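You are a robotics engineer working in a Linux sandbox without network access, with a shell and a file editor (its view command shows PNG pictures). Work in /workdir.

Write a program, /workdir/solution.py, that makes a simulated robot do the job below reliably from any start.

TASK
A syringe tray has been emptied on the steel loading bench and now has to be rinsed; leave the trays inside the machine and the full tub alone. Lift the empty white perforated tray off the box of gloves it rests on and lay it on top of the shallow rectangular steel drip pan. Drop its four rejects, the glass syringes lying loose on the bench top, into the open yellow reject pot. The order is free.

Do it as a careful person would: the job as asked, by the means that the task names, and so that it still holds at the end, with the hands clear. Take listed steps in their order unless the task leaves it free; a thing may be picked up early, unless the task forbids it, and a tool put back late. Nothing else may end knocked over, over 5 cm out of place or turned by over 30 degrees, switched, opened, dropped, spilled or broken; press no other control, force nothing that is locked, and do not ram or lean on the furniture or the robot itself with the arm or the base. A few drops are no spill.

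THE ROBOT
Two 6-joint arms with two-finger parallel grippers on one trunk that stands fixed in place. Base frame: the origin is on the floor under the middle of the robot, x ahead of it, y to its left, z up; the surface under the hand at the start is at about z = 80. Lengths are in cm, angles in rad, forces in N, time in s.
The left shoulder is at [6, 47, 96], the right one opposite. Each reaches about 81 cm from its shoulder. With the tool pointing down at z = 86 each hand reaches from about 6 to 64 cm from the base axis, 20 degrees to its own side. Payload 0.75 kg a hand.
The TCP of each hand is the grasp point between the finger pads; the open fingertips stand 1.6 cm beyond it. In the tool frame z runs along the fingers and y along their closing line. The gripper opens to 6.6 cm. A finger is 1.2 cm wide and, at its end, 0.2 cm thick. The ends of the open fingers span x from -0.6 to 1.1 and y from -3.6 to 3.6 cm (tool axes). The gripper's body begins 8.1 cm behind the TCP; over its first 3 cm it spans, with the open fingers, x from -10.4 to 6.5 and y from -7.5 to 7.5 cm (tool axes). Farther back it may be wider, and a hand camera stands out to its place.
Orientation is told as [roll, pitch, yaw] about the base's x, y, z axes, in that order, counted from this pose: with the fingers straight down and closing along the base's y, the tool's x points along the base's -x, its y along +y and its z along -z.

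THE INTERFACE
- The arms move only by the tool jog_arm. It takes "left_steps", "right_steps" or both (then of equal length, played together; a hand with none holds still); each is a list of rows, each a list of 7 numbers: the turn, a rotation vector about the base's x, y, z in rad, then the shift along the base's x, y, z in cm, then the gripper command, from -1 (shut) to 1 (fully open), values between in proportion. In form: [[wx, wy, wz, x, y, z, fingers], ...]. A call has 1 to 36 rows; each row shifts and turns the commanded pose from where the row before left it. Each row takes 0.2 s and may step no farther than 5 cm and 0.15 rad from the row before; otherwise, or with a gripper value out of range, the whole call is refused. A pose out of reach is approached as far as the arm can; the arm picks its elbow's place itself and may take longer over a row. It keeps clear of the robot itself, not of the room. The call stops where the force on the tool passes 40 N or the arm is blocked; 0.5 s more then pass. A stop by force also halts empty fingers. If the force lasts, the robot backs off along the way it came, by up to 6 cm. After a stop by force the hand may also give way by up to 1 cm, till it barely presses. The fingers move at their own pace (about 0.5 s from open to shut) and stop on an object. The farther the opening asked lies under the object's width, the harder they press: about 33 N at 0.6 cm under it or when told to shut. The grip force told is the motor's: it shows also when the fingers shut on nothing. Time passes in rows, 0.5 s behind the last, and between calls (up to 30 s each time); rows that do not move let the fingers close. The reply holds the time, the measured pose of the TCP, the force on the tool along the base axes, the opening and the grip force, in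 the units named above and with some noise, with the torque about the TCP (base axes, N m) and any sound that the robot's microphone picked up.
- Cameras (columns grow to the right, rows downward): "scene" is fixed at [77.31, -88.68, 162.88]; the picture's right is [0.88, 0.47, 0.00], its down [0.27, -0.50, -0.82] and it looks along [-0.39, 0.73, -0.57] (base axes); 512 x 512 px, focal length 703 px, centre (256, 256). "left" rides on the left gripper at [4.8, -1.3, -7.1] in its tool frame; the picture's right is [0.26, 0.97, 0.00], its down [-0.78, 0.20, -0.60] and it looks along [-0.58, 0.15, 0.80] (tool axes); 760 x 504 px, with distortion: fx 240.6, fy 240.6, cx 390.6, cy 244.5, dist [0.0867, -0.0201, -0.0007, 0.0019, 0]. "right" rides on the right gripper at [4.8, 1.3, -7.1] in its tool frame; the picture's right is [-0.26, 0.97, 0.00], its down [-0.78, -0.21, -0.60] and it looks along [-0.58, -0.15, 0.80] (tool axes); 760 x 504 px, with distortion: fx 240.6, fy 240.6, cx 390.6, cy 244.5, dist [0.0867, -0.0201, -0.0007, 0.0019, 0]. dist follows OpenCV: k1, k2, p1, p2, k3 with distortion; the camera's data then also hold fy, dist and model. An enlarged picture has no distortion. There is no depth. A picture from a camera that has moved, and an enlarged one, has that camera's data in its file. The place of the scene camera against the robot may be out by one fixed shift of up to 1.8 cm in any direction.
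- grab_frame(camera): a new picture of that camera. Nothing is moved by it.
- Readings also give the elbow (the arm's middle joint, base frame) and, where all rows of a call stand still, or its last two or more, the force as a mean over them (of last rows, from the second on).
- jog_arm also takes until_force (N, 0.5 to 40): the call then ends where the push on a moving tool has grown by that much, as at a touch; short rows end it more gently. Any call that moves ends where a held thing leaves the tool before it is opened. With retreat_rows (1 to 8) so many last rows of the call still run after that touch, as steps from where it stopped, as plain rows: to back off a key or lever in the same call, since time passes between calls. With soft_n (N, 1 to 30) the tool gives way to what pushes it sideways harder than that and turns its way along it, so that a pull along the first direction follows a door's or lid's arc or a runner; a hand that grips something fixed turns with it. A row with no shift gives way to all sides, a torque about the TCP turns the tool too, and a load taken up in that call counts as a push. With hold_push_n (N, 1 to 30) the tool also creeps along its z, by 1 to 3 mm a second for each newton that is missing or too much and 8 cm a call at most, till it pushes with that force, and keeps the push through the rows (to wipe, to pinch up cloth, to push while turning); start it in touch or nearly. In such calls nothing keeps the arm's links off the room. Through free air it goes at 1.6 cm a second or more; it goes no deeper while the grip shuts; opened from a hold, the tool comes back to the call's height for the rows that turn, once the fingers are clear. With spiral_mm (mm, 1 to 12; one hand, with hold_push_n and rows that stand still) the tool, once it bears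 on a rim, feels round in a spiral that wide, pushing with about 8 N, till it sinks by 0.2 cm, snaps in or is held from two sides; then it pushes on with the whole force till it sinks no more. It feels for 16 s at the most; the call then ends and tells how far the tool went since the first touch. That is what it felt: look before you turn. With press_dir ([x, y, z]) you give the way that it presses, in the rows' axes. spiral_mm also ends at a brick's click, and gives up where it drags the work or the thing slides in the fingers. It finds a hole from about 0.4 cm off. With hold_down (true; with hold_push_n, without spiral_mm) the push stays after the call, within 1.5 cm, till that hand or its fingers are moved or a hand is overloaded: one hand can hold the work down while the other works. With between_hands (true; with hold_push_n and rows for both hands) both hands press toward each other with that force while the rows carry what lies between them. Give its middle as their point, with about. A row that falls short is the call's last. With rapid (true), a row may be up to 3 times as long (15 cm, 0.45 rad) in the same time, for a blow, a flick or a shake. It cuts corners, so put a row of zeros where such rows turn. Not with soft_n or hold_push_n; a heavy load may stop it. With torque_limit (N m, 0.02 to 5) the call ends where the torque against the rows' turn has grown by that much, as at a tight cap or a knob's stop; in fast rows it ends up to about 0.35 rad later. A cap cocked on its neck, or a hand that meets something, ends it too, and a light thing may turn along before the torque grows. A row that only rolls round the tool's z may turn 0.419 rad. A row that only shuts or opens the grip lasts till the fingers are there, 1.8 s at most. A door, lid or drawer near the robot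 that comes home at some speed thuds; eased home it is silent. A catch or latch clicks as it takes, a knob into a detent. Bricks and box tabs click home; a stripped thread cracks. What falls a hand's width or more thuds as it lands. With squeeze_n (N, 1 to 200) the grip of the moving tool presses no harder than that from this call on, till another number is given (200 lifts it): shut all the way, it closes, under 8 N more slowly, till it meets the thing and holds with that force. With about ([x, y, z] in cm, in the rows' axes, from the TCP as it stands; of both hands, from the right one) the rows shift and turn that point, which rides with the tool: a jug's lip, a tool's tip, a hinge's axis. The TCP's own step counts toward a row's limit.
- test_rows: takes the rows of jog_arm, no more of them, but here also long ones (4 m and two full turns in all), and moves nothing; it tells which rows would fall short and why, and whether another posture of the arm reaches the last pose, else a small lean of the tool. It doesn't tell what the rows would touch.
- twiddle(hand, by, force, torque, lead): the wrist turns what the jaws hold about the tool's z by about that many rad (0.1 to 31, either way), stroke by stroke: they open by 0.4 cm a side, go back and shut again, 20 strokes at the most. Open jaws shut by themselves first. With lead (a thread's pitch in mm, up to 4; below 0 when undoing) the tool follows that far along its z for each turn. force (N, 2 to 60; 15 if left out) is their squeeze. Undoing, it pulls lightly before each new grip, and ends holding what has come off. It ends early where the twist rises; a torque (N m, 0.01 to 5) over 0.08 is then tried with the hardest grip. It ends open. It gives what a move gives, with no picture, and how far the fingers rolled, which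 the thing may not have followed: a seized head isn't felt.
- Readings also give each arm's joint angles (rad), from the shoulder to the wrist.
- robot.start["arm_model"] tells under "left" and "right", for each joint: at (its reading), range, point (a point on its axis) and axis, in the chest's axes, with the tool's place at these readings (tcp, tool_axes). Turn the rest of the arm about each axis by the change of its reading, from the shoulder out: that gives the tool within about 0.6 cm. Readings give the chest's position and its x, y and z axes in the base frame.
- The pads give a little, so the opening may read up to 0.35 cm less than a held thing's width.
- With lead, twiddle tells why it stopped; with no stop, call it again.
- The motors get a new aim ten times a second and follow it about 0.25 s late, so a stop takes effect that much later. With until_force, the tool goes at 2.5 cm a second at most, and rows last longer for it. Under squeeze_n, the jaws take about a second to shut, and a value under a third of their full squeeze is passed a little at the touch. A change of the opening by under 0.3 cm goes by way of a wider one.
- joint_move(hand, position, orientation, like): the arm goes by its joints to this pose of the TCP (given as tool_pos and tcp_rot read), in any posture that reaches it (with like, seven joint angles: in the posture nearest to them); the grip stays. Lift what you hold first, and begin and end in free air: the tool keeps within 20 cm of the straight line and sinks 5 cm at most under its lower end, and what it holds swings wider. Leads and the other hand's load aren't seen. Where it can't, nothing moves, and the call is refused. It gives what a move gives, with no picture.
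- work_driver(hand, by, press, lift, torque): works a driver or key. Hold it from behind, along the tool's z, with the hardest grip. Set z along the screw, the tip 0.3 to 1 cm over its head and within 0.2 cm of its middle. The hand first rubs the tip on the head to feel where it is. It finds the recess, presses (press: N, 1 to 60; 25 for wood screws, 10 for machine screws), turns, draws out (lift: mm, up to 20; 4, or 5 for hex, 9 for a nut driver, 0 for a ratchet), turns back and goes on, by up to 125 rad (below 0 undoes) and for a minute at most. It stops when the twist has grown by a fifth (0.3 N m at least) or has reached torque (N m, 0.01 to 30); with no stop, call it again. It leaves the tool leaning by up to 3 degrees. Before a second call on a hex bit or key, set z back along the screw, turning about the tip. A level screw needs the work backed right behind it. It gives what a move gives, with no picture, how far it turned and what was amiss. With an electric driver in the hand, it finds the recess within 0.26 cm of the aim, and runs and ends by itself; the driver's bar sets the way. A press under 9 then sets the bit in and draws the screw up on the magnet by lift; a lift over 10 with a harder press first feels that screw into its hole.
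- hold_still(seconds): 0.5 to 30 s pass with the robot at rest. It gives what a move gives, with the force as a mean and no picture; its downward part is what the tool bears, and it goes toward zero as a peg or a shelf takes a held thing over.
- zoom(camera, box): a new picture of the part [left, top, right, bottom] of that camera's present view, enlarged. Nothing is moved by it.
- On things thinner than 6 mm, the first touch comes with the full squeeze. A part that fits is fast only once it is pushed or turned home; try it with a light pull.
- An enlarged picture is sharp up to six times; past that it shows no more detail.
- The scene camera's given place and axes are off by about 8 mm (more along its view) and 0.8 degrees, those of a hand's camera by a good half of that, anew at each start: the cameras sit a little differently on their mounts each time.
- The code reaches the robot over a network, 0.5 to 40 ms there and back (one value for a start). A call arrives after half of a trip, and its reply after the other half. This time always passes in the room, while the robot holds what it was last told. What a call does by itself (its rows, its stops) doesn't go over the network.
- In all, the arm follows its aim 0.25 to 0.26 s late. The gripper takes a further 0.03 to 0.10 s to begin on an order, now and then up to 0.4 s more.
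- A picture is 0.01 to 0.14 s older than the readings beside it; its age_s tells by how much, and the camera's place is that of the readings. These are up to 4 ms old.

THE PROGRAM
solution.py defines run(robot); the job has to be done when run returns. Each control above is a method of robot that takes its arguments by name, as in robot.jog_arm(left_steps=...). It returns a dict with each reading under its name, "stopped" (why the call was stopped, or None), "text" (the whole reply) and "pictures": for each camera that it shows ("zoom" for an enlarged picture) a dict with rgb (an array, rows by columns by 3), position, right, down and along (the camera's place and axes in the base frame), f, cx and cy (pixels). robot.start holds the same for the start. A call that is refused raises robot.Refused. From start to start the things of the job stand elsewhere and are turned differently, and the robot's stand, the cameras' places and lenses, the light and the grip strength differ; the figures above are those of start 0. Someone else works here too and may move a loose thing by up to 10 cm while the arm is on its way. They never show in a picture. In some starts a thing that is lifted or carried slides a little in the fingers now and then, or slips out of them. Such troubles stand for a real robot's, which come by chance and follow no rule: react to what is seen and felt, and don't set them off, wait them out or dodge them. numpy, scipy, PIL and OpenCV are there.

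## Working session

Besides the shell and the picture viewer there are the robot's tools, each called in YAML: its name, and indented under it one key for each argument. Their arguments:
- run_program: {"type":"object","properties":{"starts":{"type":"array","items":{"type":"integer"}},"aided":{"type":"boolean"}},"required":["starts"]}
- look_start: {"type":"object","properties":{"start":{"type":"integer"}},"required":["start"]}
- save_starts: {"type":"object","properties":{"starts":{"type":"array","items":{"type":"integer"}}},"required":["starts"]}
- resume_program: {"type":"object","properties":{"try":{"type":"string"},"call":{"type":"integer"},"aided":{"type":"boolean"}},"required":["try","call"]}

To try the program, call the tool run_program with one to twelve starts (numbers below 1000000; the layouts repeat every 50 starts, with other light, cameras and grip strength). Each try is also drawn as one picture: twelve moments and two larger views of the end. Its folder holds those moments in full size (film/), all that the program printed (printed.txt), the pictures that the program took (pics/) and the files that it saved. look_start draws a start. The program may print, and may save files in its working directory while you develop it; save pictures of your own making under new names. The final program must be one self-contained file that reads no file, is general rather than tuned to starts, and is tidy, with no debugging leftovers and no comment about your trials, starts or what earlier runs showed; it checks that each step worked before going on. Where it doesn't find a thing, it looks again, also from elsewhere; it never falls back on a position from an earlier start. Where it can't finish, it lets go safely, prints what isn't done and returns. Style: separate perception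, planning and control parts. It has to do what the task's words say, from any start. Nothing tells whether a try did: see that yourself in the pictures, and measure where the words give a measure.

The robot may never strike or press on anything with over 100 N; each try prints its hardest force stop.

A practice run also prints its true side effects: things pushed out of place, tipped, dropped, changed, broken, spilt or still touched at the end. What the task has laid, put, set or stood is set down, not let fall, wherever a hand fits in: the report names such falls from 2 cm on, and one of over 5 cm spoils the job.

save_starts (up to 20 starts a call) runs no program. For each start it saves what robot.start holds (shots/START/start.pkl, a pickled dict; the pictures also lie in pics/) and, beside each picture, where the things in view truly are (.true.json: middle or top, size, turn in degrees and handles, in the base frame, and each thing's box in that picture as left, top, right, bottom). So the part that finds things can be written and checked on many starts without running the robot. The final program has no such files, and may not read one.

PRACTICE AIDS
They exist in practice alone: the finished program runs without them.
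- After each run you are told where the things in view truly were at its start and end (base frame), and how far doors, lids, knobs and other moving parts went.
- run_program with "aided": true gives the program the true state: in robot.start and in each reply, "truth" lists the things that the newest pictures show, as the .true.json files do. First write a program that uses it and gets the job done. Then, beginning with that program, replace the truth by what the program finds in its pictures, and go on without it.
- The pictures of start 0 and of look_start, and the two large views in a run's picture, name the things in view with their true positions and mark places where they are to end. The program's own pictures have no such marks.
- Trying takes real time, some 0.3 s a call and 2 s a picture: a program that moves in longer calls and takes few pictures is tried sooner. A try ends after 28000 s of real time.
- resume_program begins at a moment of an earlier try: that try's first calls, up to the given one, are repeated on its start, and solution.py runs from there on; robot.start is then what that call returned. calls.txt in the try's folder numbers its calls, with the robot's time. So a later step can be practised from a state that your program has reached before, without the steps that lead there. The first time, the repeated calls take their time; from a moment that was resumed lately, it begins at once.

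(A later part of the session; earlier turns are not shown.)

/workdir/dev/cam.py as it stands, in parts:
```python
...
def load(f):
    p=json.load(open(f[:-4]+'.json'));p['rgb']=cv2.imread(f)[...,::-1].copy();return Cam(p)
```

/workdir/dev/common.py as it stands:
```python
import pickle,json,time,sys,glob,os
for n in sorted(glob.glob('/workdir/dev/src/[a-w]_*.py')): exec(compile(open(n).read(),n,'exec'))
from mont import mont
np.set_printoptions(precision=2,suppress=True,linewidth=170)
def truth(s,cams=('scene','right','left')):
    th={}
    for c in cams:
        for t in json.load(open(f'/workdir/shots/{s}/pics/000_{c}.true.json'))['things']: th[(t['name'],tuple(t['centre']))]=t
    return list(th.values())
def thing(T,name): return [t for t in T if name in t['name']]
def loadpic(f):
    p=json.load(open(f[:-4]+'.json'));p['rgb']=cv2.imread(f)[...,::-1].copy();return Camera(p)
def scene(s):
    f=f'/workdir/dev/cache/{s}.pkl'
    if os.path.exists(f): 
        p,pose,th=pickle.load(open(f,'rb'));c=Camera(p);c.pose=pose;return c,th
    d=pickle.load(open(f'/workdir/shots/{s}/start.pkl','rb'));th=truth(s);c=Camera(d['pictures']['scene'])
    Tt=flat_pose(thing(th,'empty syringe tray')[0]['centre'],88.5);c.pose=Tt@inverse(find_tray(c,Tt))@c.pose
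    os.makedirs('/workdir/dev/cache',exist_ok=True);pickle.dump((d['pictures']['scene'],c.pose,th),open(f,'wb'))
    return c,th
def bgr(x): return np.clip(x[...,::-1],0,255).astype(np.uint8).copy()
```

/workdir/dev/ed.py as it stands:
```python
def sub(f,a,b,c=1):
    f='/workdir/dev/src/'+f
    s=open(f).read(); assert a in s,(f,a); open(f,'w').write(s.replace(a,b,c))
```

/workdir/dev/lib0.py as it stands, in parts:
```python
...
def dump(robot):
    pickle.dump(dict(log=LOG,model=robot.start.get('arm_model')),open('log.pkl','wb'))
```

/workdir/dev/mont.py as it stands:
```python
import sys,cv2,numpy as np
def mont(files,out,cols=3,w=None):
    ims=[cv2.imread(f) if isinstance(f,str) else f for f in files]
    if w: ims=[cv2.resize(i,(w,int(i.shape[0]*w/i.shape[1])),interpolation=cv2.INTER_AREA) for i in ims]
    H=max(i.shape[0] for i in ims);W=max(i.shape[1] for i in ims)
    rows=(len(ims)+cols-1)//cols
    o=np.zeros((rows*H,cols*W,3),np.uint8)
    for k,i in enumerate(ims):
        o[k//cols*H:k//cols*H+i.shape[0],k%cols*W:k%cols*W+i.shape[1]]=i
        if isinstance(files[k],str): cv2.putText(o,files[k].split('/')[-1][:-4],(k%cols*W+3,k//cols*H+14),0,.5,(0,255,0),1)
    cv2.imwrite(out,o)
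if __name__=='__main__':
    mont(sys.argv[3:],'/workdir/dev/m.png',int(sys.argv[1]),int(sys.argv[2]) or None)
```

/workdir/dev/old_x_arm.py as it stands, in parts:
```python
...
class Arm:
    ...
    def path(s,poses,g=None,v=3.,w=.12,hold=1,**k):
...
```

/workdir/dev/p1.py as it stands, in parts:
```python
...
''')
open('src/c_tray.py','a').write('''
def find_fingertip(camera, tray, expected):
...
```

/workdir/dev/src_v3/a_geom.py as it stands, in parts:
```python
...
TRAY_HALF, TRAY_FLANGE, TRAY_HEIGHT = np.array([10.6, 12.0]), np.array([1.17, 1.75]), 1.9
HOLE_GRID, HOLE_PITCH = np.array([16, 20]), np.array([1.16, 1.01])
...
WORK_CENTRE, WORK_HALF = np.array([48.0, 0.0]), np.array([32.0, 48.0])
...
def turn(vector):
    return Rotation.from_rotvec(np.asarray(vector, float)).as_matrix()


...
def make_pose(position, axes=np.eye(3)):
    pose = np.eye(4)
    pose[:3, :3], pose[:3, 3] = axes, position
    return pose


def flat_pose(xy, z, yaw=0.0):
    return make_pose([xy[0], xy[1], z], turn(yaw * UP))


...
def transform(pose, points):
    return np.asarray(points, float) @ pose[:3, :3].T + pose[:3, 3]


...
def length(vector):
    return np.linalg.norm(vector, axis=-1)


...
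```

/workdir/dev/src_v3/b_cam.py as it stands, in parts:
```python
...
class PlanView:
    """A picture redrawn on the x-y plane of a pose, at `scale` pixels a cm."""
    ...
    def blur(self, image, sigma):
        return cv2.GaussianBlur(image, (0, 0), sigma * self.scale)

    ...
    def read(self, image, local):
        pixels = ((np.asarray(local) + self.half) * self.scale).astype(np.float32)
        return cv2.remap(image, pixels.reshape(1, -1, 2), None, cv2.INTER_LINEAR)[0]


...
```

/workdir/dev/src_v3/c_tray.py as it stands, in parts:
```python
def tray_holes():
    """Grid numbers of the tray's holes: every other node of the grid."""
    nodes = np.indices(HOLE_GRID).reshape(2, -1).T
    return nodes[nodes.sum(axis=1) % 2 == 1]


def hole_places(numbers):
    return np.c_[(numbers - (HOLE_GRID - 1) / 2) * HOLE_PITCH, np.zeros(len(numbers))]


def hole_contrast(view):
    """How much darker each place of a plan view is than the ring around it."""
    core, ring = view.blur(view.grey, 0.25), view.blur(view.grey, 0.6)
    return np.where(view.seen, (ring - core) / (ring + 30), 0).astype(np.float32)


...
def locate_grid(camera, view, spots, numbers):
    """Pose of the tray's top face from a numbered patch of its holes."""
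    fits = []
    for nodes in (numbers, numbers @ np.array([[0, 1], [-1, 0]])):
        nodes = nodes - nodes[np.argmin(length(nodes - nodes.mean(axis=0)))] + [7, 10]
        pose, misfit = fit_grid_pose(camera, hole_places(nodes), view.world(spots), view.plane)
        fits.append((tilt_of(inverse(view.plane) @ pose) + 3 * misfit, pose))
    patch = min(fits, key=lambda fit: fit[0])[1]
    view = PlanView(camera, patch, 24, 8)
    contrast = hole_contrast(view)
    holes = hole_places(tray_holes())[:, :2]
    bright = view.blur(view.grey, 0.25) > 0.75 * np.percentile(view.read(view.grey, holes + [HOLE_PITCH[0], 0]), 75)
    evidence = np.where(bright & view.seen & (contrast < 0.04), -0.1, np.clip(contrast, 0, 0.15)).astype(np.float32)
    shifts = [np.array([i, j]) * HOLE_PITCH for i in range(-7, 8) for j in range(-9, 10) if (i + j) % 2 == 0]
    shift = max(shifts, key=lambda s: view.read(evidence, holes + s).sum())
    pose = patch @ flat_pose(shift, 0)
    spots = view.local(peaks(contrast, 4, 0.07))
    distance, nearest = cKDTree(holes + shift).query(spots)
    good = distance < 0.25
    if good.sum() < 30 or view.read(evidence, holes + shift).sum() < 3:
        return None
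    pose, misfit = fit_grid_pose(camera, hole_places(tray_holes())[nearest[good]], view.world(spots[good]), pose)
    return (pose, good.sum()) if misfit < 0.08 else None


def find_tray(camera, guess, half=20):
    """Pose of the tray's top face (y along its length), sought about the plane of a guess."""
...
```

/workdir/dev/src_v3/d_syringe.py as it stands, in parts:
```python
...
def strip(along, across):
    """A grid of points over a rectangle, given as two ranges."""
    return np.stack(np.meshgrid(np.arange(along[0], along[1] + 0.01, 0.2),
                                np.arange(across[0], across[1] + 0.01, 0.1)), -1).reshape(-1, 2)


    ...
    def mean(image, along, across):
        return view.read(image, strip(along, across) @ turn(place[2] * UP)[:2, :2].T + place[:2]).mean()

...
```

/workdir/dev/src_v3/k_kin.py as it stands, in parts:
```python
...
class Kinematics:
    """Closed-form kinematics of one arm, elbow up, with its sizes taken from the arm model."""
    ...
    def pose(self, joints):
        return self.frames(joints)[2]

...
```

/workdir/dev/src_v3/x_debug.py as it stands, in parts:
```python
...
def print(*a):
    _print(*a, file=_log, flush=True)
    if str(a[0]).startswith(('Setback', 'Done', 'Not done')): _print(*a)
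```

View /workdir/runs/017_start1022/film.png

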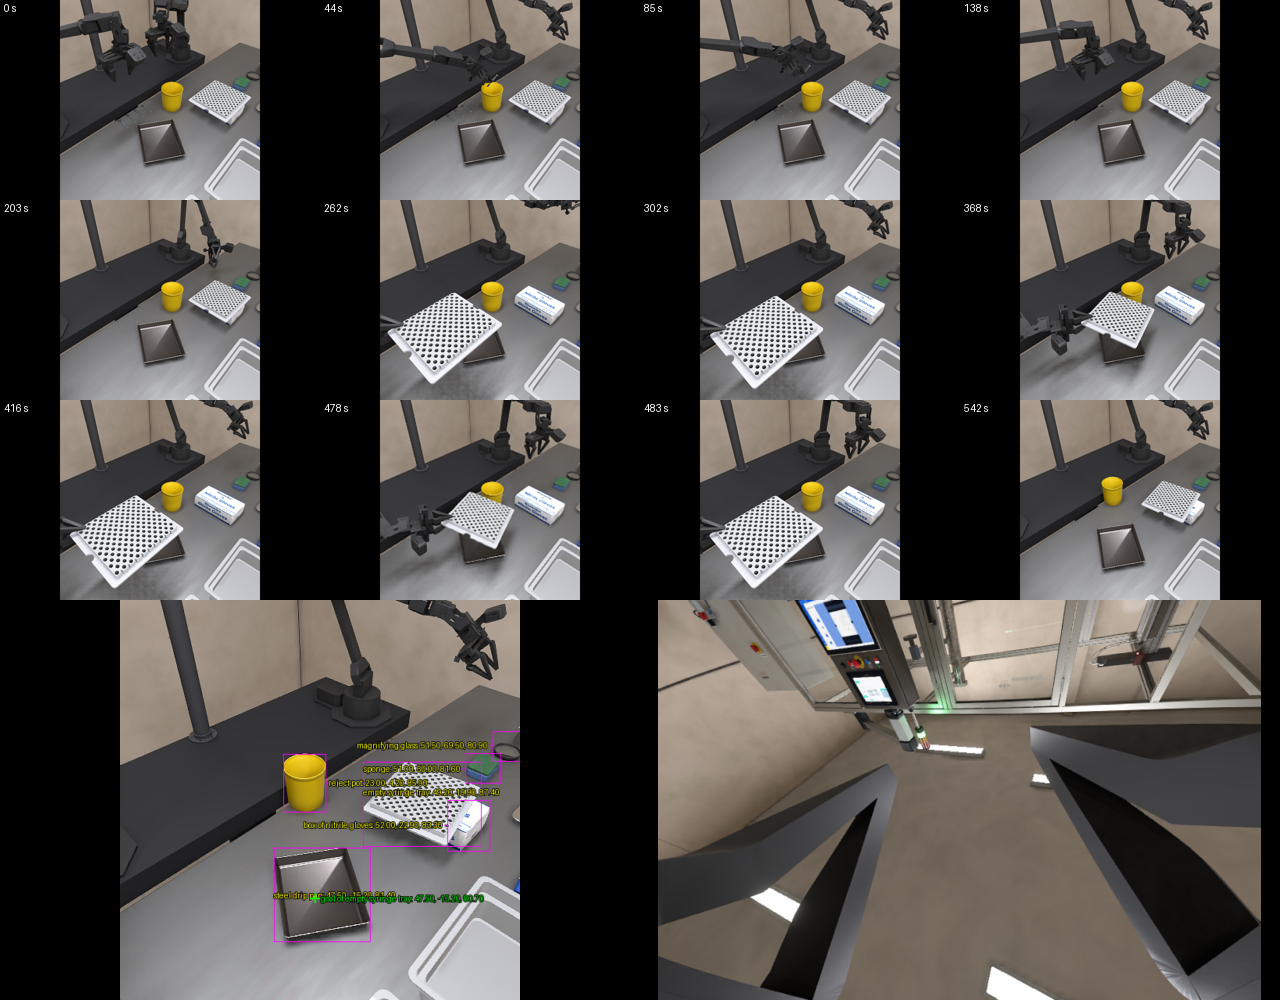

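```bash
cd /workdir/runs; n=$(grep -n "tray plan" 014_start6/log.txt | head -1 | cut -d: -f1); sed -n "$n,+60p" 014_start6/log.txt | cut -c1-190; grep -h "tip" 017_start*/log.txt | awk '{print}' | head -0; for d in 017_start*; do echo $d $(grep -A40 "tray plan" $d/log.txt | grep -E "tip|squeeze_n.: 200" | sed -E 's/.*(w=[0-9.]+).*/\1/; s/.*tip/tip/' | tr -s ' ' | tr '\n' ';'); done
```

```text
   tray plan ('right', np.float64(0.20943951023931956), 'right')
   r t=185.8 n=0 joint_move p=[ 46.4  -59.55 124.34] w=2.18 gf=0.1 F=[-0. -1.  7.] q=[-0.3  -0.4   2.2   0.   -0.48 -0.  ] 
   r t=191.4 n=24  p=[42.27  2.17 93.93] w=6.59 gf=0.1 F=[ -6. -11.   4.] q=[ 0.99  0.52  1.81  0.3  -0.55  1.34] 
      scene tray (array([55.69, 17.43, 88.49]), array([-0. , -0. , -0.5]))
      pot (array([30.85, 13.78, 91.7 ]), array([0., 0., 0.]))
      hand tray (array([59.98, 16.32, 86.03]), array([ 1. ,  4.5, -3. ]))
      err [-4.24  0.49  1.34] [-1.05 -4.51  2.49]
   r t=194.2 n=7  p=[46.31  2.57 86.41] w=6.59 gf=0.0 F=[ -9. -10.   8.] q=[ 0.92  0.75  1.67  0.18 -0.59  1.52] 
   r t=195.1 n=2  p=[46.74  2.3  86.18] w=6.59 gf=0.2 F=[-10. -10.   8.] q=[ 0.91  0.76  1.67  0.17 -0.6   1.53] 
   r t=196.6 n=5  p=[49.83  5.88 86.22] w=6.59 gf=0.1 F=[-11. -14.   6.] q=[ 0.9   0.87  1.42  0.18 -0.49  1.51] 
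   r t=198.0 n=4  p=[51.86  7.87 86.1 ] w=6.59 gf=0.0 F=[-14. -16.   6.] q=[ 0.9   0.95  1.24  0.24 -0.38  1.44] 
   r t=199.8 n=4 {'squeeze_n': 200} p=[52.12  8.17 87.32] w=2.19 gf=33.4 F=[-5. -6.  6.] q=[ 0.9   0.94  1.23  0.23 -0.39  1.44] 
   r t=203.1 n=14  p=[51.97  7.72 93.86] w=1.68 gf=32.5 F=[ 11.  12. -12.] q=[ 0.9   0.83  1.29  0.19 -0.45  1.49] 
      scene tray (array([55.62, 17.36, 94.66]), array([-2.6,  2.6, -0.3]))
      err [-4.44  0.59  0.62] [-1.03 -5.32  2.2 ]
   r t=205.4 n=7  p=[ 52.36   7.9  101.73] w=1.68 gf=33.3 F=[-2. -2. -9.] q=[ 0.89  0.72  1.24  0.27 -0.35  1.4 ] 
      scene tray (array([ 56.5 ,  17.75, 102.82]), array([-1.8,  1.3, -0.9]))
      err [-4.04  0.87  0.6 ] [-2.19 -4.38  1.79]
      rest (array([ 52.  , -16.02,  84.7 ]), array([ 0.,  0., -4.]))
   r t=211.4 n=19  p=[ 47.7  -24.77 101.89] w=1.68 gf=33.4 F=[13.  6. -5.] q=[ 0.31  0.03  2.29 -0.73 -0.68  2.19] 
      scene tray (array([ 51.34, -14.34, 100.9 ]), array([-6.2,  8.7, -1.3]))
      err [-4.56  1.55  0.26] [-2.39 -2.37  4.92]
      hand pan (array([ 51.73, -15.86,  82.8 ]), array([ 0. ,  0. , 10.6]))
      scene pan (array([ 53.11, -14.94,  82.8 ]), array([0. , 0. , 9.7]))
   r t=216.4 n=11  p=[ 48.45 -25.7   93.76] w=1.68 gf=33.6 F=[3. 1. 4.] q=[ 0.3   0.28  2.35 -0.49 -0.95  1.85] 
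      scene tray (array([ 52.61, -15.62,  93.45]), array([-6.1,  5.8, -4.1]))
      err [-4.49  1.6   0.53] [-1.65 -2.37  4.72]
      hand pan (array([ 52.41, -16.1 ,  82.8 ]), array([ 0. ,  0. , 10.1]))
      scene pan None
   r t=220.2 n=6  p=[ 48.17 -25.85  89.47] w=1.68 gf=33.1 F=[ 1. -1.  7.] q=[ 0.31  0.4   2.35 -0.46 -1.    1.79] 
      scene tray (array([ 52.39, -15.82,  88.68]), array([-8.1,  7.8, -4.3]))
      err [-4.43  1.62  0.64] [-1.26 -2.32  4.75]
      hand pan None
      scene pan None
   r t=223.3 n=3  p=[ 48.   -25.67  87.97] w=1.68 gf=33.1 F=[-8. -5.  8.] q=[ 0.31  0.45  2.35 -0.45 -1.05  1.77] 
      scene tray (array([ 52.16, -15.59,  87.25]), array([-7.6,  8.1, -4. ]))
      err [-4.44  1.62  0.66] [-1.07 -2.39  4.74]
   r t=225.6 n=7  p=[ 48.19 -25.54  86.21] w=3.48 gf=0.3 F=[-8. -3.  4.] q=[ 0.32  0.47  2.33 -0.46 -0.96  1.76] 
   r t=227.5 n=7  p=[ 48.45 -25.54  84.59] w=4.99 gf=0.1 F=[-7. -4. -5.] q=[ 0.32  0.47  2.29 -0.5  -0.83  1.8 ] 
   r t=229.3 n=6  p=[ 48.6  -25.36  83.48] w=6.58 gf=0.0 F=[-4. -3. -9.] q=[ 0.33  0.46  2.26 -0.53 -0.7   1.86] 
   r t=230.2 n=2  p=[ 48.67 -25.12  83.82] w=6.58 gf=0.2 F=[-1.  1. -8.] q=[ 0.34  0.46  2.26 -0.53 -0.71  1.86] 
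      scene tray (array([ 52.49, -15.77,  84.67]), array([ 0. ,  0. , -3.5]))
   r t=233.1 n=10  p=[ 44.3  -29.91  85.93] w=6.58 gf=0.1 F=[ 10.   4. -10.] q=[ 0.21  0.3   2.47 -0.65 -0.81  1.86] 
   r t=234.5 n=4  p=[ 43.82 -30.17  91.44] w=6.58 gf=0.1 F=[ 9.  0. -9.] q=[ 0.21  0.08  2.48 -0.81 -0.65  2.07] 
   r t=242.3 n=36  p=[ 47.19 -59.58 123.91] w=6.58 gf=0.0 F=[ 2.  1. -9.] q=[-0.32 -0.38  2.18 -0.09 -0.47  0.08] 
      tray (array([ 51.68, -17.11,  84.67]), array([ 0.8, -0.7, -3.6]))
      final tray (array([ 51.69, -17.13,  84.65]), array([ 0.8, -0.7, -3.6]))
Done.
017_start1022 w=2.15;tip [-0.64 -0.14 -0. ] -0.30784612173940423;tip None;tip None;tip None;w=1.81;tip [-0.66 -0.75 -0.02] -1.002295508556308;w=1.74;tip [-0.44 0.84 0.01] 0.36169577200594505;
017_start1023 w=2.22;tip [ 0.14 -0.09 -0. ] 0.15539077924278308;tip [-0.34 0.58 0.04];tip [-0.36 0.58 0. ];tip [-0.36 0.49 -0.01];w=1.65;tip [ 0.21 -0.01 0. ] 0.13275668824696146;tip [-0.08 -0.34 0.01];
017_start1024 w=2.42;tip [ 1.1 0.21 -0. ] 0.5746710763539589;tip [0.27 0.71 0.04];tip [ 0.28 0.72 -0. ];tip [0.31 0.63 0. ];w=1.83;tip None None;tip None;
017_start1025 w=2.18;tip [-0.06 -0.19 -0. ] 0.1031649876017731;tip [-0.65 0.48 0.09];tip [-0.66 0.5 0.01];tip [-0.69 0.48 -0.02];w=0.4;
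017_start1026 w=2.1;tip [ 0.07 -0.81 -0.02] 0.6542401490048025;w=2.13;tip [-0.22 0.16 0. ] -0.262015834838957;tip [-0.77 0.67 0.06];tip [-0.77 0.68 0. ];tip [-0.78 0.64 -0.02];w=1.72;
017_start1027 w=2.05;tip [0.29 0.13 0. ] 0.09007418883598728;tip [-0.23 0.6 0.02];tip [-0.22 0.61 0.01];tip [-0.22 0.52 -0.01];w=1.66;tip [0.73 0.41 0.04] 0.7781530533527381;w=1.68;
017_start1028 w=2.34;tip [ 1.06 -0.18 -0. ] 0.836412104348585;w=2.09;tip [-0.44 0.03 0. ] -0.3181638696216068;tip [-0.91 0.55 0.13];tip [-0.82 0.5 0. ];tip [-0.94 0.54 0.01];w=1.68;
017_start1029 w=2.25;tip [-0.09 0.23 0. ] -0.23289880056122392;tip [-0.71 0.71 0.11];tip [-0.63 0.69 0.01];tip [-0.39 0.28 -0.02];w=1.86;tip None None;tip None;
017_start1030 w=2.25;tip [ 1.13 -0.12 -0. ] 0.8257446023008846;w=2.1;tip [-0.54 -0.05 -0. ] -0.3091576998600347;tip [-0.95 0.43 0.1 ];tip [-0.97 0.4 0. ];tip [-0.98 0.39 0. ];w=1.66;tip [-0.05 0.42 0. ] 0.28106494563840784;
017_start1031 w=2.15;tip [-0.04 -0.25 -0. ] 0.16076200392721812;tip [-0.32 0.82 0.12];tip [-0.34 0.86 0. ];tip [-0.75 0.32 0.13];tip [-0.69 0.46 0.15];tip [-0.68 0.47 0.16];tip [-0.68 0.48 0.15];
017_start1032 w=2.03;tip [-0.56 -0.16 -0.01] -0.2509985786257626;tip [-1.03 0.31 0.2 ];tip [-1.09 0.4 0.02];tip [-1.09 0.04 0.06];tip [-1.1 -0.01 0.19];tip [-1.09 -0. 0.19];tip [-1.09 -0.01 0.18];
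017_start6 w=2.15;tip [ 1.07 0.61 -0.02] 1.1695279645452468;w=1.92;tip [-0.06 -0.33 0.02] -0.2875478889203204;tip [-0.66 -0.93 0.15];
```

View /workdir/runs/017_start6/film.png

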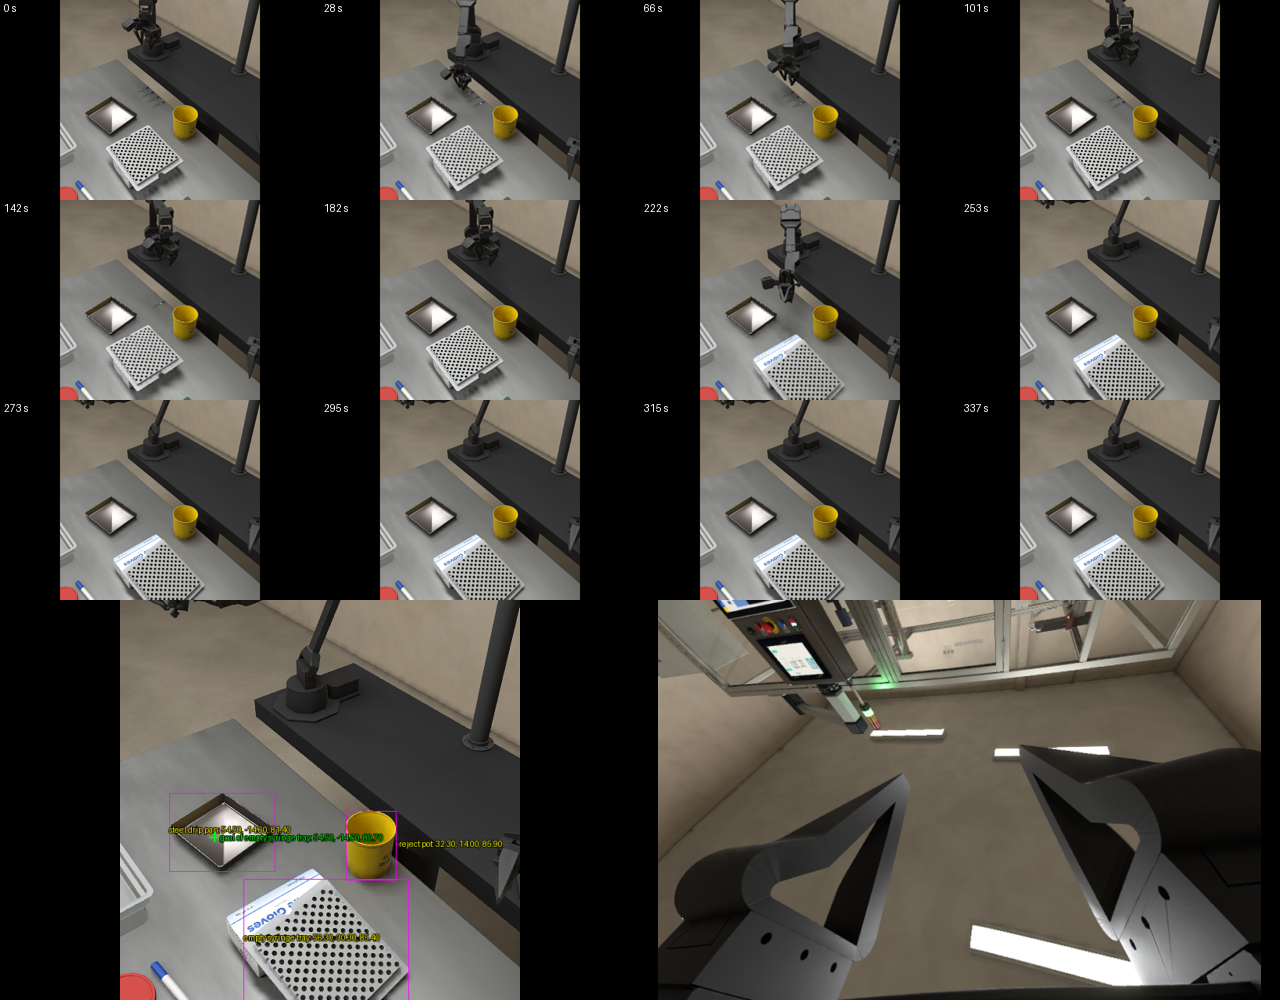

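```bash
cd /workdir/dev; cat t16.py; cat > handviews.py <<'EOF'
from common import *
import re
def nums(l): return [float(x) for x in re.findall(r'-?\d+\.?\d*(?:e-?\d+)?',l)]
def hand_views(runs):
    """(name, picture file, guess) of each hand view of the tray."""
    out=[]
    for d in sorted(sum([glob.glob(f'/workdir/runs/{a}_start*') for a in runs],[])):
        if not os.path.exists(d+'/log.txt'): continue
        L=open(d+'/log.txt').read().split('\n')
        calls=[l.split() for l in open(d+'/calls.txt')]
        pics={int(os.path.basename(f)[:3]):f for f in glob.glob(d+'/pics/*_left.png')+glob.glob(d+'/pics/*_right.png')}
        t=g=None
        for l in L:
            m=re.match(r'   [lr] t=([\d.]+)',l)
            if m: t=float(m.group(1))
            if 'scene tray (' in l: v=nums(l); g=make_pose(v[:3],turn(np.radians(v[3:6])))
            if 'hand tray' in l:
                ks=[int(c[0]) for c in calls if c[0].isdigit() and int(c[0]) in pics and float(c[1])>=t-0.05]
                out.append((d.split('/')[-1]+':%d'%ks[0],pics[ks[0]],g,l.strip()))
    return out
if __name__=='__main__':
    H=hand_views(['014','016','017'])
    print(len(H))
    pickle.dump(H,open('H.pkl','wb'))
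    for h in H[:5]: print(h[0],h[3])
EOF
python3 handviews.py
```

```text
from common import *
ims=[]
for s,h,z,g in (('1024','170_right','176_zoom',(50.7,0,103.8)),('1029','172_right','178_zoom',(50.2,.7,105.3)),('1025','196_right','194_zoom',(49.6,0,105.5))):
    d=f'/workdir/runs/017_start{s}/pics/'
    c=loadpic(d+h+'.png');T=find_tray(c,flat_pose(g[:2],g[2]));T=T if T is not None else flat_pose((48.74,-.28),107.53)@make_pose([0,0,0],turn(np.radians([2,-2.7,-3])))
    ims.append(cv2.resize(bgr(c.rgb),(640,424)))
    v=PlanView(c,T,(16,16),20);im=bgr(v.rgb)
    for p in hole_places(tray_holes()): cv2.circle(im,tuple(((p[:2]+16)*20).astype(int)),2,(0,0,255),-1)
    ims.append(im)
    c=loadpic(d+z+'.png');T=find_tray(c,flat_pose(g[:2],g[2]));print(T[:3,3])
    v=PlanView(c,T,(16,16),20);im=bgr(v.rgb)
    for side in ('left','right'):
      for p in transform(tray_grasp(np.eye(4),side),[[0.25,0,1.6],[0,0,-3.3]]): cv2.circle(im,tuple(((p[:2]+16)*20).astype(int)),4,(0,0,255),-1)
    ims.append(im)
mont(ims,'m.png',3,560)Traceback (most recent call last):
  File "/workdir/dev/handviews.py", line 22, in <module>
    H=hand_views(['014','016','017'])
  File "/workdir/dev/handviews.py", line 19, in hand_views
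    out.append((d.split('/')[-1]+':%d'%ks[0],pics[ks[0]],g,l.strip()))
                                       ~~^^^
IndexError: list index out of range
```

```bash
cd /workdir/dev; sed -i "s/                out.append((d.split/                if ks: out.append((d.split/" handviews.py; python3 handviews.py; d=../runs/017_start1025; tail -32 $d/calls.txt | head -5; ls $d/pics | grep png | tail -32 | tr '\n' ' '; grep -n "" $d/calls.txt | sed -n '165,200p' | cut -c1-60 | tr '\n' '|'
```

```text
72
014_start10:132 hand tray (array([54.14, 31.16, 88.99]), array([-0.5, -0.8,  5.9]))
014_start10:153 hand tray (array([ 49.67,   0.64, 104.56]), array([-0.2, -2.2,  0.5]))
014_start11:168 hand tray (array([55.44, 29.76, 87.48]), array([0.3, 1.9, 2.2]))
014_start11:192 hand tray (array([55.39, 29.87, 87.54]), array([0.4, 1.9, 2.4]))
014_start11:192 hand tray (array([55.41, 29.84, 87.59]), array([0.4, 1.9, 2.5]))
197 280.9 s jog_arm
198 280.9 s zoom
199 282.7 s jog_arm
200 283.6 s jog_arm
201 285.3 s jog_arm
177_left.png 179_zoom.png 181_zoom.png 184_zoom.png 186_zoom.png 190_zoom.png 191_scene.png 192_right.png 194_zoom.png 195_scene.png 196_right.png 201_right.png 205_zoom.png 208_zoom.png 211_zoom.png 212_scene.png 213_right.png 218_right.png 220_zoom.png 224_zoom.png 229_zoom.png 231_zoom.png 232_scene.png 233_right.png 234_scene.png 236_zoom.png 238_zoom.png 240_zoom.png 245_right.png 246_zoom.png 251_scene.png 252_zoom.png 165:165 236.1 s jog_arm|166:166 236.1 s zoom|167:167 238.3 s joint_move|168:168 244.5 s jog_arm|169:169 244.6 s zoom|170:170 244.8 s grab_frame|171:171 245.0 s grab_frame|172:172 246.3 s jog_arm|173:173 246.3 s zoom|174:174 246.6 s grab_frame|175:175 246.8 s grab_frame|176:176 248.8 s jog_arm|177:177 249.9 s jog_arm|178:178 251.5 s jog_arm|179:179 253.0 s jog_arm|180:180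 253.0 s grab_frame|181:181 254.8 s jog_arm|182:182 256.3 s jog_arm|183:183 258.2 s jog_arm|184:184 258.2 s zoom|185:185 260.4 s jog_arm|186:186 260.4 s zoom|187:187 266.5 s jog_arm|188:188 272.6 s jog_arm|189:189 272.6 s zoom|190:190 273.0 s grab_frame|191:191 273.1 s grab_frame|192:192 275.4 s jog_arm|193:193 276.3 s jog_arm|194:194 277.8 s jog_arm|195:195 279.3 s jog_arm|196:196 279.4 s grab_frame|197:197 280.9 s jog_arm|198:198 280.9 s zoom|199:199 282.7 s jog_arm|200:200 283.6 s jog_arm|
```

```bash
cd /workdir/dev; cat > handviews.py <<'EOF'
from common import *
import re
def nums(l): return [float(x) for x in re.findall(r'-?\d+\.?\d*(?:e-?\d+)?',l)]
K={s:Kinematics(d['arm_model'][s],np.array(d['chest position'])) for d in [pickle.load(open('/workdir/shots/0/start.pkl','rb'))] for s in ('left','right')}
def pics_of(d):
    out=[]
    for f in sorted(glob.glob(d+'/pics/*_left.png')+glob.glob(d+'/pics/*_right.png')):
        j=json.load(open(f[:-4]+'.json'));out.append((f,'left' if 'left.png' in f else 'right',np.array(j['position'])))
    return out
def match(P,side,q,used):
    T=K[side].pose(np.array(q));c=transform(T,[4.8,-1.3 if side=='left' else 1.3,-7.1])
    o=[(length(p-c),f) for f,s,p in P if s==side and f not in used]
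    near=[f for e,f in o if e<min(o)[0]+0.15]
    return near[0],T
def hand_views(runs):
    out=[]
    for d in sorted(sum([glob.glob(f'/workdir/runs/{a}_start*') for a in runs],[])):
        if not os.path.exists(d+'/log.txt'): continue
        L=open(d+'/log.txt').read().split('\n');P=pics_of(d);used=set();g=None
        for l in L:
            m=re.match(r'   ([lr]) t=.*q=\[(.*?)\]',l)
            if m: side,q={'l':'left','r':'right'}[m.group(1)],nums(m.group(2))
            if 'scene tray (' in l: v=nums(l); g=make_pose(v[:3],turn(np.radians(v[3:6])))
            if 'hand tray' in l:
                f,T=match(P,side,q,used);used.add(f)
                out.append((d.split('/')[-1]+':'+os.path.basename(f)[:5],f,g,l.strip()))
    return out
if __name__=='__main__':
    H=hand_views(sys.argv[1:])
    print(len(H))
    pickle.dump(H,open('H.pkl','wb'))
EOF
python3 handviews.py 014 016 017
cat > t18.py <<'EOF'
from common import *
from multiprocessing import Pool
H=pickle.load(open('H.pkl','rb'))
def one(h):
    c=loadpic(h[1]);T=find_tray(c,h[2])
    v=PlanView(c,T if T is not None else h[2],(14,14),9);im=bgr(v.rgb)
    if T is not None:
        for p in hole_places(tray_holes()): cv2.circle(im,tuple(((p[:2]+14)*9).round().astype(int)),1,(0,0,255),-1)
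        cv2.rectangle(im,tuple(((14-TRAY_HALF+TRAY_FLANGE)*9).round().astype(int)),tuple(((14+TRAY_HALF-TRAY_FLANGE)*9).round().astype(int)),(0,255,0),1)
    cv2.putText(im,h[0].replace('_start','/'),(2,10),0,.4,(255,255,0),1)
    return T,im
if __name__=='__main__':
    R=Pool(8).map(one,H)
    old=pickle.load(open('HT.pkl','rb')) if os.path.exists('HT.pkl') else {}
    for h,(T,_) in zip(H,R):
        o=old.get(h[0])
        if old and ((T is None)!=(o is None) or (T is not None and length(T[:3,3]-o[:3,3])>.3)): print(h[0],None if o is None else o[:3,3],None if T is None else T[:3,3])
    print('none',[h[0] for h,r in zip(H,R) if r[0] is None])
    if 'save' in sys.argv: pickle.dump({h[0]:r[0] for h,r in zip(H,R)},open('HT.pkl','wb'))
    sel=[r[1] for h,r in zip(H,R) if any(a in h[0] for a in sys.argv[1:])]
    if sel: mont(sel,'m.png',6)
EOF
nproc; python3 t18.py save 017_
```

```text
73
2
none ['017_start1025:192_r']
```

View /workdir/dev/m.png

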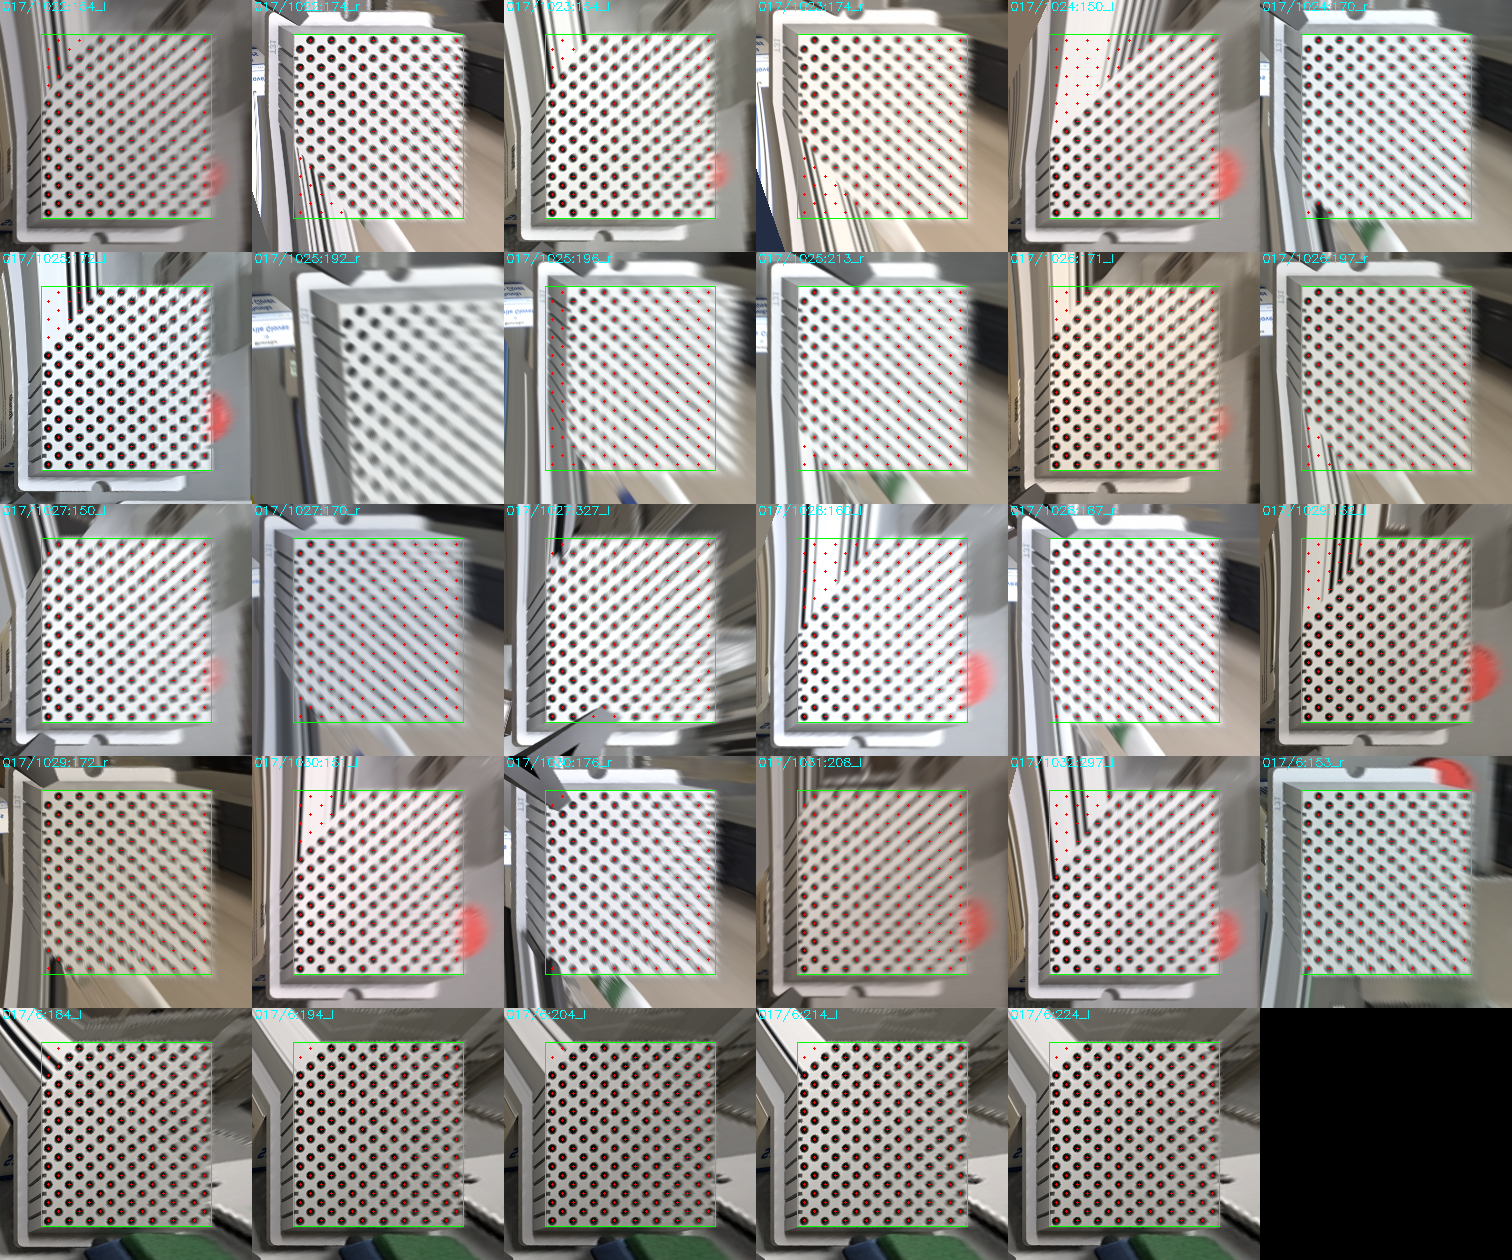

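```bash
cd /workdir/dev; python3 - <<'EOF'
from ed import sub
sub('c_tray.py','''    bright = view.blur(view.grey, 0.25) > 0.75 * np.percentile(view.read(view.grey, holes + [HOLE_PITCH[0], 0]), 75)
    evidence = np.where(bright & view.seen & (contrast < 0.04), -0.1, np.clip(contrast, 0, 0.15)).astype(np.float32)
    shifts = [np.array([i, j]) * HOLE_PITCH for i in range(-7, 8) for j in range(-9, 10) if (i + j) % 2 == 0]
    shift = max(shifts, key=lambda s: view.read(evidence, holes + s).sum())
''','''    hole = np.clip(contrast, 0, 0.15)
    # A missing hole counts where holes nearby show well, unless something dark stands in front.
    light = view.blur(view.grey, 0.25) > 0.45 * np.percentile(view.read(view.grey, holes + [HOLE_PITCH[0], 0]), 75)
    evidence = hole - 0.6 * cv2.dilate(hole, np.ones((41, 41), np.uint8)) * (light & view.seen)
    shifts = [np.array([i, j]) * HOLE_PITCH for i in range(-7, 8) for j in range(-9, 10) if (i + j) % 2 == 0]
    shift = max(shifts, key=lambda s: view.read(evidence, holes + s).sum())
''')
sub('c_tray.py','view.read(evidence, holes + shift).sum() < 3','view.read(hole, holes + shift).sum() < 5')
EOF
python3 t18.py 1025
cat > t19.py <<'EOF'
# scene/zoom regression of find_tray: new against a backup of the sources
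from common import *
from multiprocessing import Pool
import re
old={}
for n in sorted(glob.glob('/workdir/dev/src_v3/[a-w]_*.py')): exec(compile(open(n).read(),n,'exec'),old)
def one(s):
    c,th=scene(s);g=flat_pose(WORK_CENTRE,88.5)
    a,b=old['find_tray'](c,g,WORK_HALF),find_tray(c,g,WORK_HALF)
    return s,None if a is None else a[:3,3],None if b is None else b[:3,3]
for s,a,b in Pool(2).map(one,range(40)):
    if a is None or b is None or length(a-b)>.1: print(s,a,b)
EOF
time python3 t19.py
```

```text
014_start12:164_l [57.4  27.79 87.79] [56.21 26.83 87.83]
017_start1027:170_r [ 51.44  -0.52 107.28] [ 49.12  -0.5  107.23]
017_start1027:327_l [ 49.62   1.74 102.87] [ 36.51   3.15 105.38]
none ['017_start1025:192_r']
26 [52.  23.  88.5] [49.66 23.01 88.48]
real	0m19.264s
user	0m30.255s
sys	0m3.285s
```

```bash
cd /workdir/dev; cp src_v3/c_tray.py src/c_tray.py; cat > t20.py <<'EOF'
# dump plan views centred on the accepted tray pose, for comparing numbering scores
from common import *
from multiprocessing import Pool
import re
from handviews import nums
H=pickle.load(open('H.pkl','rb'))
jobs=[(h[0],h[1],h[2]) for h in H]
for d in sorted(glob.glob('/workdir/runs/01[67]_start*')):
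    for f in sorted(glob.glob(d+'/pics/*_zoom.png'))[5::2]: jobs.append((d.split('/')[-1]+':'+os.path.basename(f)[:5],f,None))
jobs+=[('scene%d'%s,s,None) for s in range(40)]
def one(j):
    c=scene(j[1])[0] if isinstance(j[1],int) else loadpic(j[1])
    T=None
    if j[2] is not None: T=find_tray(c,j[2])
    else:
        for z in (88.5,103,96):
            T=find_tray(c,flat_pose(WORK_CENTRE,z),WORK_HALF)
            if T is not None: break
    if T is None: return None
    if j[0]=='017_start1025:196_r': T=T@flat_pose([2*HOLE_PITCH[0],0],0)
    v=PlanView(c,T,24,8)
    return j[0],v.grey.astype(np.uint8),v.seen
R=[r for r in Pool(2).map(one,jobs) if r]
print(len(jobs),len(R));pickle.dump(R,open('N.pkl','wb'))
EOF
time python3 t20.py
cat > t21.py <<'EOF'
from common import *
R=pickle.load(open('N.pkl','rb'))
holes=hole_places(tray_holes())[:,:2]
shifts=[np.array([i,j])*HOLE_PITCH for i in range(-4,5) for j in range(-4,5) if (i+j)%2==0]
z=[k for k,s in enumerate(shifts) if not s.any()][0]
def variants(v):
    contrast=hole_contrast(v);white=np.percentile(v.read(v.grey,holes+[HOLE_PITCH[0],0]),75);g=v.blur(v.grey,.25)
    bright=g>.75*white
    ev=np.where(bright&v.seen&(contrast<.04),-.1,np.clip(contrast,0,.15)).astype(np.float32)
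    yield 'old',ev
    def at(img,d):
        return cv2.warpAffine(img,np.array([[1,0,-d[0]*8],[0,1,-d[1]*8]],float),img.shape[::-1])
    px,py=HOLE_PITCH
    sx=[at(g,d) for d in ((px,0),(-px,0))];sy=[at(g,d) for d in ((0,py),(0,-py))]
    ring=np.median(np.stack(sx+sy),axis=0)
    srt=np.sort(np.stack(sx+sy),axis=0)
    for nm,r in (('med',ring),('2nd',srt[1]),('mean',srt.mean(0))):
        dm=np.where(v.seen,(r-g)/(r+30),0)
        for cl in (.08,.15):
          for pen in (0.01,0.025,0.04):
            yield f'{nm} {cl} {pen}',(np.clip(dm,-.03,cl)-pen*(v.seen&(srt[2]>.45*white))).astype(np.float32)/cl*.15
    for cl in (.06,.1):
      for pen in (0.01,0.02,0.03):
        yield f'con {cl} {pen}',(np.clip(contrast,-.02,cl)-pen*(v.seen&(srt[2]>.45*white))).astype(np.float32)/cl*.15
res={}
for name,grey,seen in R:
    v=PlanView.__new__(PlanView);v.scale=8;v.half=np.array([24.,24]);v.grey=grey.astype(np.float32);v.seen=seen
    for k,ev in variants(v):
        sc=np.array([v.read(ev,holes+s).sum() for s in shifts])
        res.setdefault(k,[]).append((round(float(sc[z]-np.delete(sc,z).max()),2),name))
for k,r in res.items():
    r.sort();print(k,np.percentile([a for a,_ in r],[5,50]),[(a,b.replace('_start','/')) for a,b in r[:4]])
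EOF
time python3 t21.py
```

```text
336 335
old [0.38 1.31] [(-3.33, '017/1025:156_z'), (-0.15, '017/1025:196_r'), (0.01, '017/1027:170_r'), (0.06, '017/1023:191_z')]
med 0.08 0.01 [0.11 1.07] [(-0.91, '017/1023:191_z'), (-0.64, '016/11:232_z'), (-0.53, '017/1025:156_z'), (-0.23, '014/12:164_l')]
med 0.08 0.025 [0.12 1.03] [(-2.24, '017/1025:156_z'), (-1.34, '017/1023:191_z'), (-1.01, '016/11:232_z'), (-0.52, '014/12:164_l')]
med 0.08 0.04 [0.11 1.  ] [(-3.99, '017/1025:156_z'), (-2.11, '017/1023:191_z'), (-1.47, '016/11:232_z'), (-0.81, '014/12:164_l')]
med 0.15 0.01 [0.39 1.29] [(-0.83, '017/1023:191_z'), (-0.7, '016/11:232_z'), (-0.31, '014/12:164_l'), (-0.21, '017/1025:156_z')]
med 0.15 0.025 [0.39 1.29] [(-1.0, '017/1023:191_z'), (-0.99, '017/1025:156_z'), (-0.83, '016/11:232_z'), (-0.47, '014/12:164_l')]
med 0.15 0.04 [0.39 1.28] [(-1.92, '017/1025:156_z'), (-1.24, '017/1023:191_z'), (-1.03, '016/11:232_z'), (-0.62, '014/12:164_l')]
2nd 0.08 0.01 [1.08 2.09] [(-1.76, '017/1025:156_z'), (-1.4, '014/12:164_l'), (-1.37, '016/11:232_z'), (-1.2, '017/1023:191_z')]
2nd 0.08 0.025 [1.09 2.05] [(-3.51, '017/1025:156_z'), (-1.93, '017/1023:191_z'), (-1.83, '016/11:232_z'), (-1.69, '014/12:164_l')]
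2nd 0.08 0.04 [1.09 1.97] [(-5.25, '017/1025:156_z'), (-2.7, '017/1023:191_z'), (-2.29, '016/11:232_z'), (-1.99, '014/12:164_l')]
2nd 0.15 0.01 [1.32 2.16] [(-1.17, '014/12:164_l'), (-1.11, '016/11:232_z'), (-0.99, '017/1023:191_z'), (-0.92, '017/1025:156_z')]
2nd 0.15 0.025 [1.37 2.14] [(-1.85, '017/1025:156_z'), (-1.35, '016/11:232_z'), (-1.32, '014/12:164_l'), (-1.22, '017/1023:191_z')]
2nd 0.15 0.04 [1.41 2.1 ] [(-2.78, '017/1025:156_z'), (-1.63, '017/1023:191_z'), (-1.6, '016/11:232_z'), (-1.48, '014/12:164_l')]
mean 0.08 0.01 [-0.45  0.51] [(-1.02, '016/19:147_r'), (-0.74, '016/15:184_z'), (-0.73, '016/7:146_l'), (-0.73, '017/1029:152_l')]
mean 0.08 0.025 [-0.31  0.37] [(-2.25, '017/1025:156_z'), (-0.69, '016/19:147_r'), (-0.63, '016/18:233_r'), (-0.63, '017/1022:174_r')]
mean 0.08 0.04 [-0.37  0.3 ] [(-3.99, '017/1025:156_z'), (-0.83, '016/14:178_z'), (-0.73, '017/1030:171_z'), (-0.69, '016/14:162_z')]
mean 0.15 0.01 [0.07 0.92] [(-0.72, '016/15:184_z'), (-0.33, '016/7:146_l'), (-0.33, '017/1025:156_z'), (-0.32, '016/18:233_r')]
mean 0.15 0.025 [0.08 0.88] [(-0.96, '017/1025:156_z'), (-0.31, '016/15:184_z'), (-0.29, '016/18:233_r'), (-0.19, '016/7:146_l')]
mean 0.15 0.04 [0.06 0.81] [(-1.89, '017/1025:156_z'), (-0.27, '016/14:178_z'), (-0.26, '016/18:233_r'), (-0.16, '016/14:162_z')]
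con 0.06 0.01 [-0.08  0.62] [(-0.81, '017/1025:156_z'), (-0.52, '016/18:233_r'), (-0.42, '016/14:178_z'), (-0.42, '017/1025:172_l')]
con 0.06 0.02 [-0.1   0.56] [(-2.36, '017/1025:156_z'), (-0.67, '016/14:178_z'), (-0.47, '016/18:233_r'), (-0.4, '016/14:162_z')]
con 0.06 0.03 [-0.28  0.46] [(-3.91, '017/1025:156_z'), (-0.92, '016/14:178_z'), (-0.73, '017/1023:191_z'), (-0.7, '016/14:162_z')]
con 0.1 0.01 [0.11 0.95] [(-0.41, '017/1025:156_z'), (-0.35, '016/15:184_z'), (-0.12, '016/14:178_z'), (-0.11, '016/18:233_r')]
con 0.1 0.02 [0.1  0.89] [(-1.29, '017/1025:156_z'), (-0.27, '016/14:178_z'), (-0.16, '016/14:162_z'), (-0.08, '016/18:233_r')]
con 0.1 0.03 [0.04 0.86] [(-2.22, '017/1025:156_z'), (-0.42, '016/14:178_z'), (-0.34, '016/14:162_z'), (-0.23, '017/1023:191_z')]
real	1m29.836s
user	2m25.237s
sys	0m12.324s

real	0m25.483s
user	0m24.376s
sys	0m2.493s
```

```bash
cd /workdir/dev; cat > t22.py <<'EOF'
exec(open('t21.py').read().split('res={}')[0])
ims=[];res=[]
for name,grey,seen in R:
    v=PlanView.__new__(PlanView);v.scale=8;v.half=np.array([24.,24]);v.grey=grey.astype(np.float32);v.seen=seen
    ev=dict(variants(v))['2nd 0.15 0.025']
    sc=np.array([v.read(ev,holes+s).sum() for s in shifts]);o=np.sort(sc)
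    res.append((sc[z]-np.delete(sc,z).max(),name,shifts[np.argmax(sc)],o[-1]-o[-2],o[-1],grey))
res.sort(key=lambda r:r[0])
print(np.percentile([r[4] for r in res],[0,1,5,50]))
for m,name,s,mm,tot,grey in res[:8]:
    print(name,round(m,2),s,round(mm,2),tot)
    im=cv2.cvtColor(cv2.resize(grey[72:-72,72:-72],None,fx=1.5,fy=1.5),cv2.COLOR_GRAY2BGR)
    for p in holes+s: cv2.circle(im,tuple(((p+15)*12).round().astype(int)),1,(0,0,255),-1)
    ims.append(im)
mont(ims,'m.png',4)
EOF
python3 t22.py
```

```text
[ 0.7  13.98 17.97 19.94]
017_start1025:156_z -1.85 [4.64 4.04] 0.26 0.6988239
016_start11:232_z -1.35 [ 2.32 -2.02] 0.27 13.35466
014_start12:164_l -1.32 [-1.16 -1.01] 1.22 15.644127
017_start1023:191_z -1.22 [ 2.32 -2.02] 0.06 10.980469
016_start15:184_z -0.33 [1.16 1.01] 0.33 3.875
016_start19:147_r 0.96 [0. 0.] 0.96 15.20165
017_start1025:229_z 1.12 [0. 0.] 1.12 19.82
017_start1032:328_z 1.14 [0. 0.] 1.14 20.0
```

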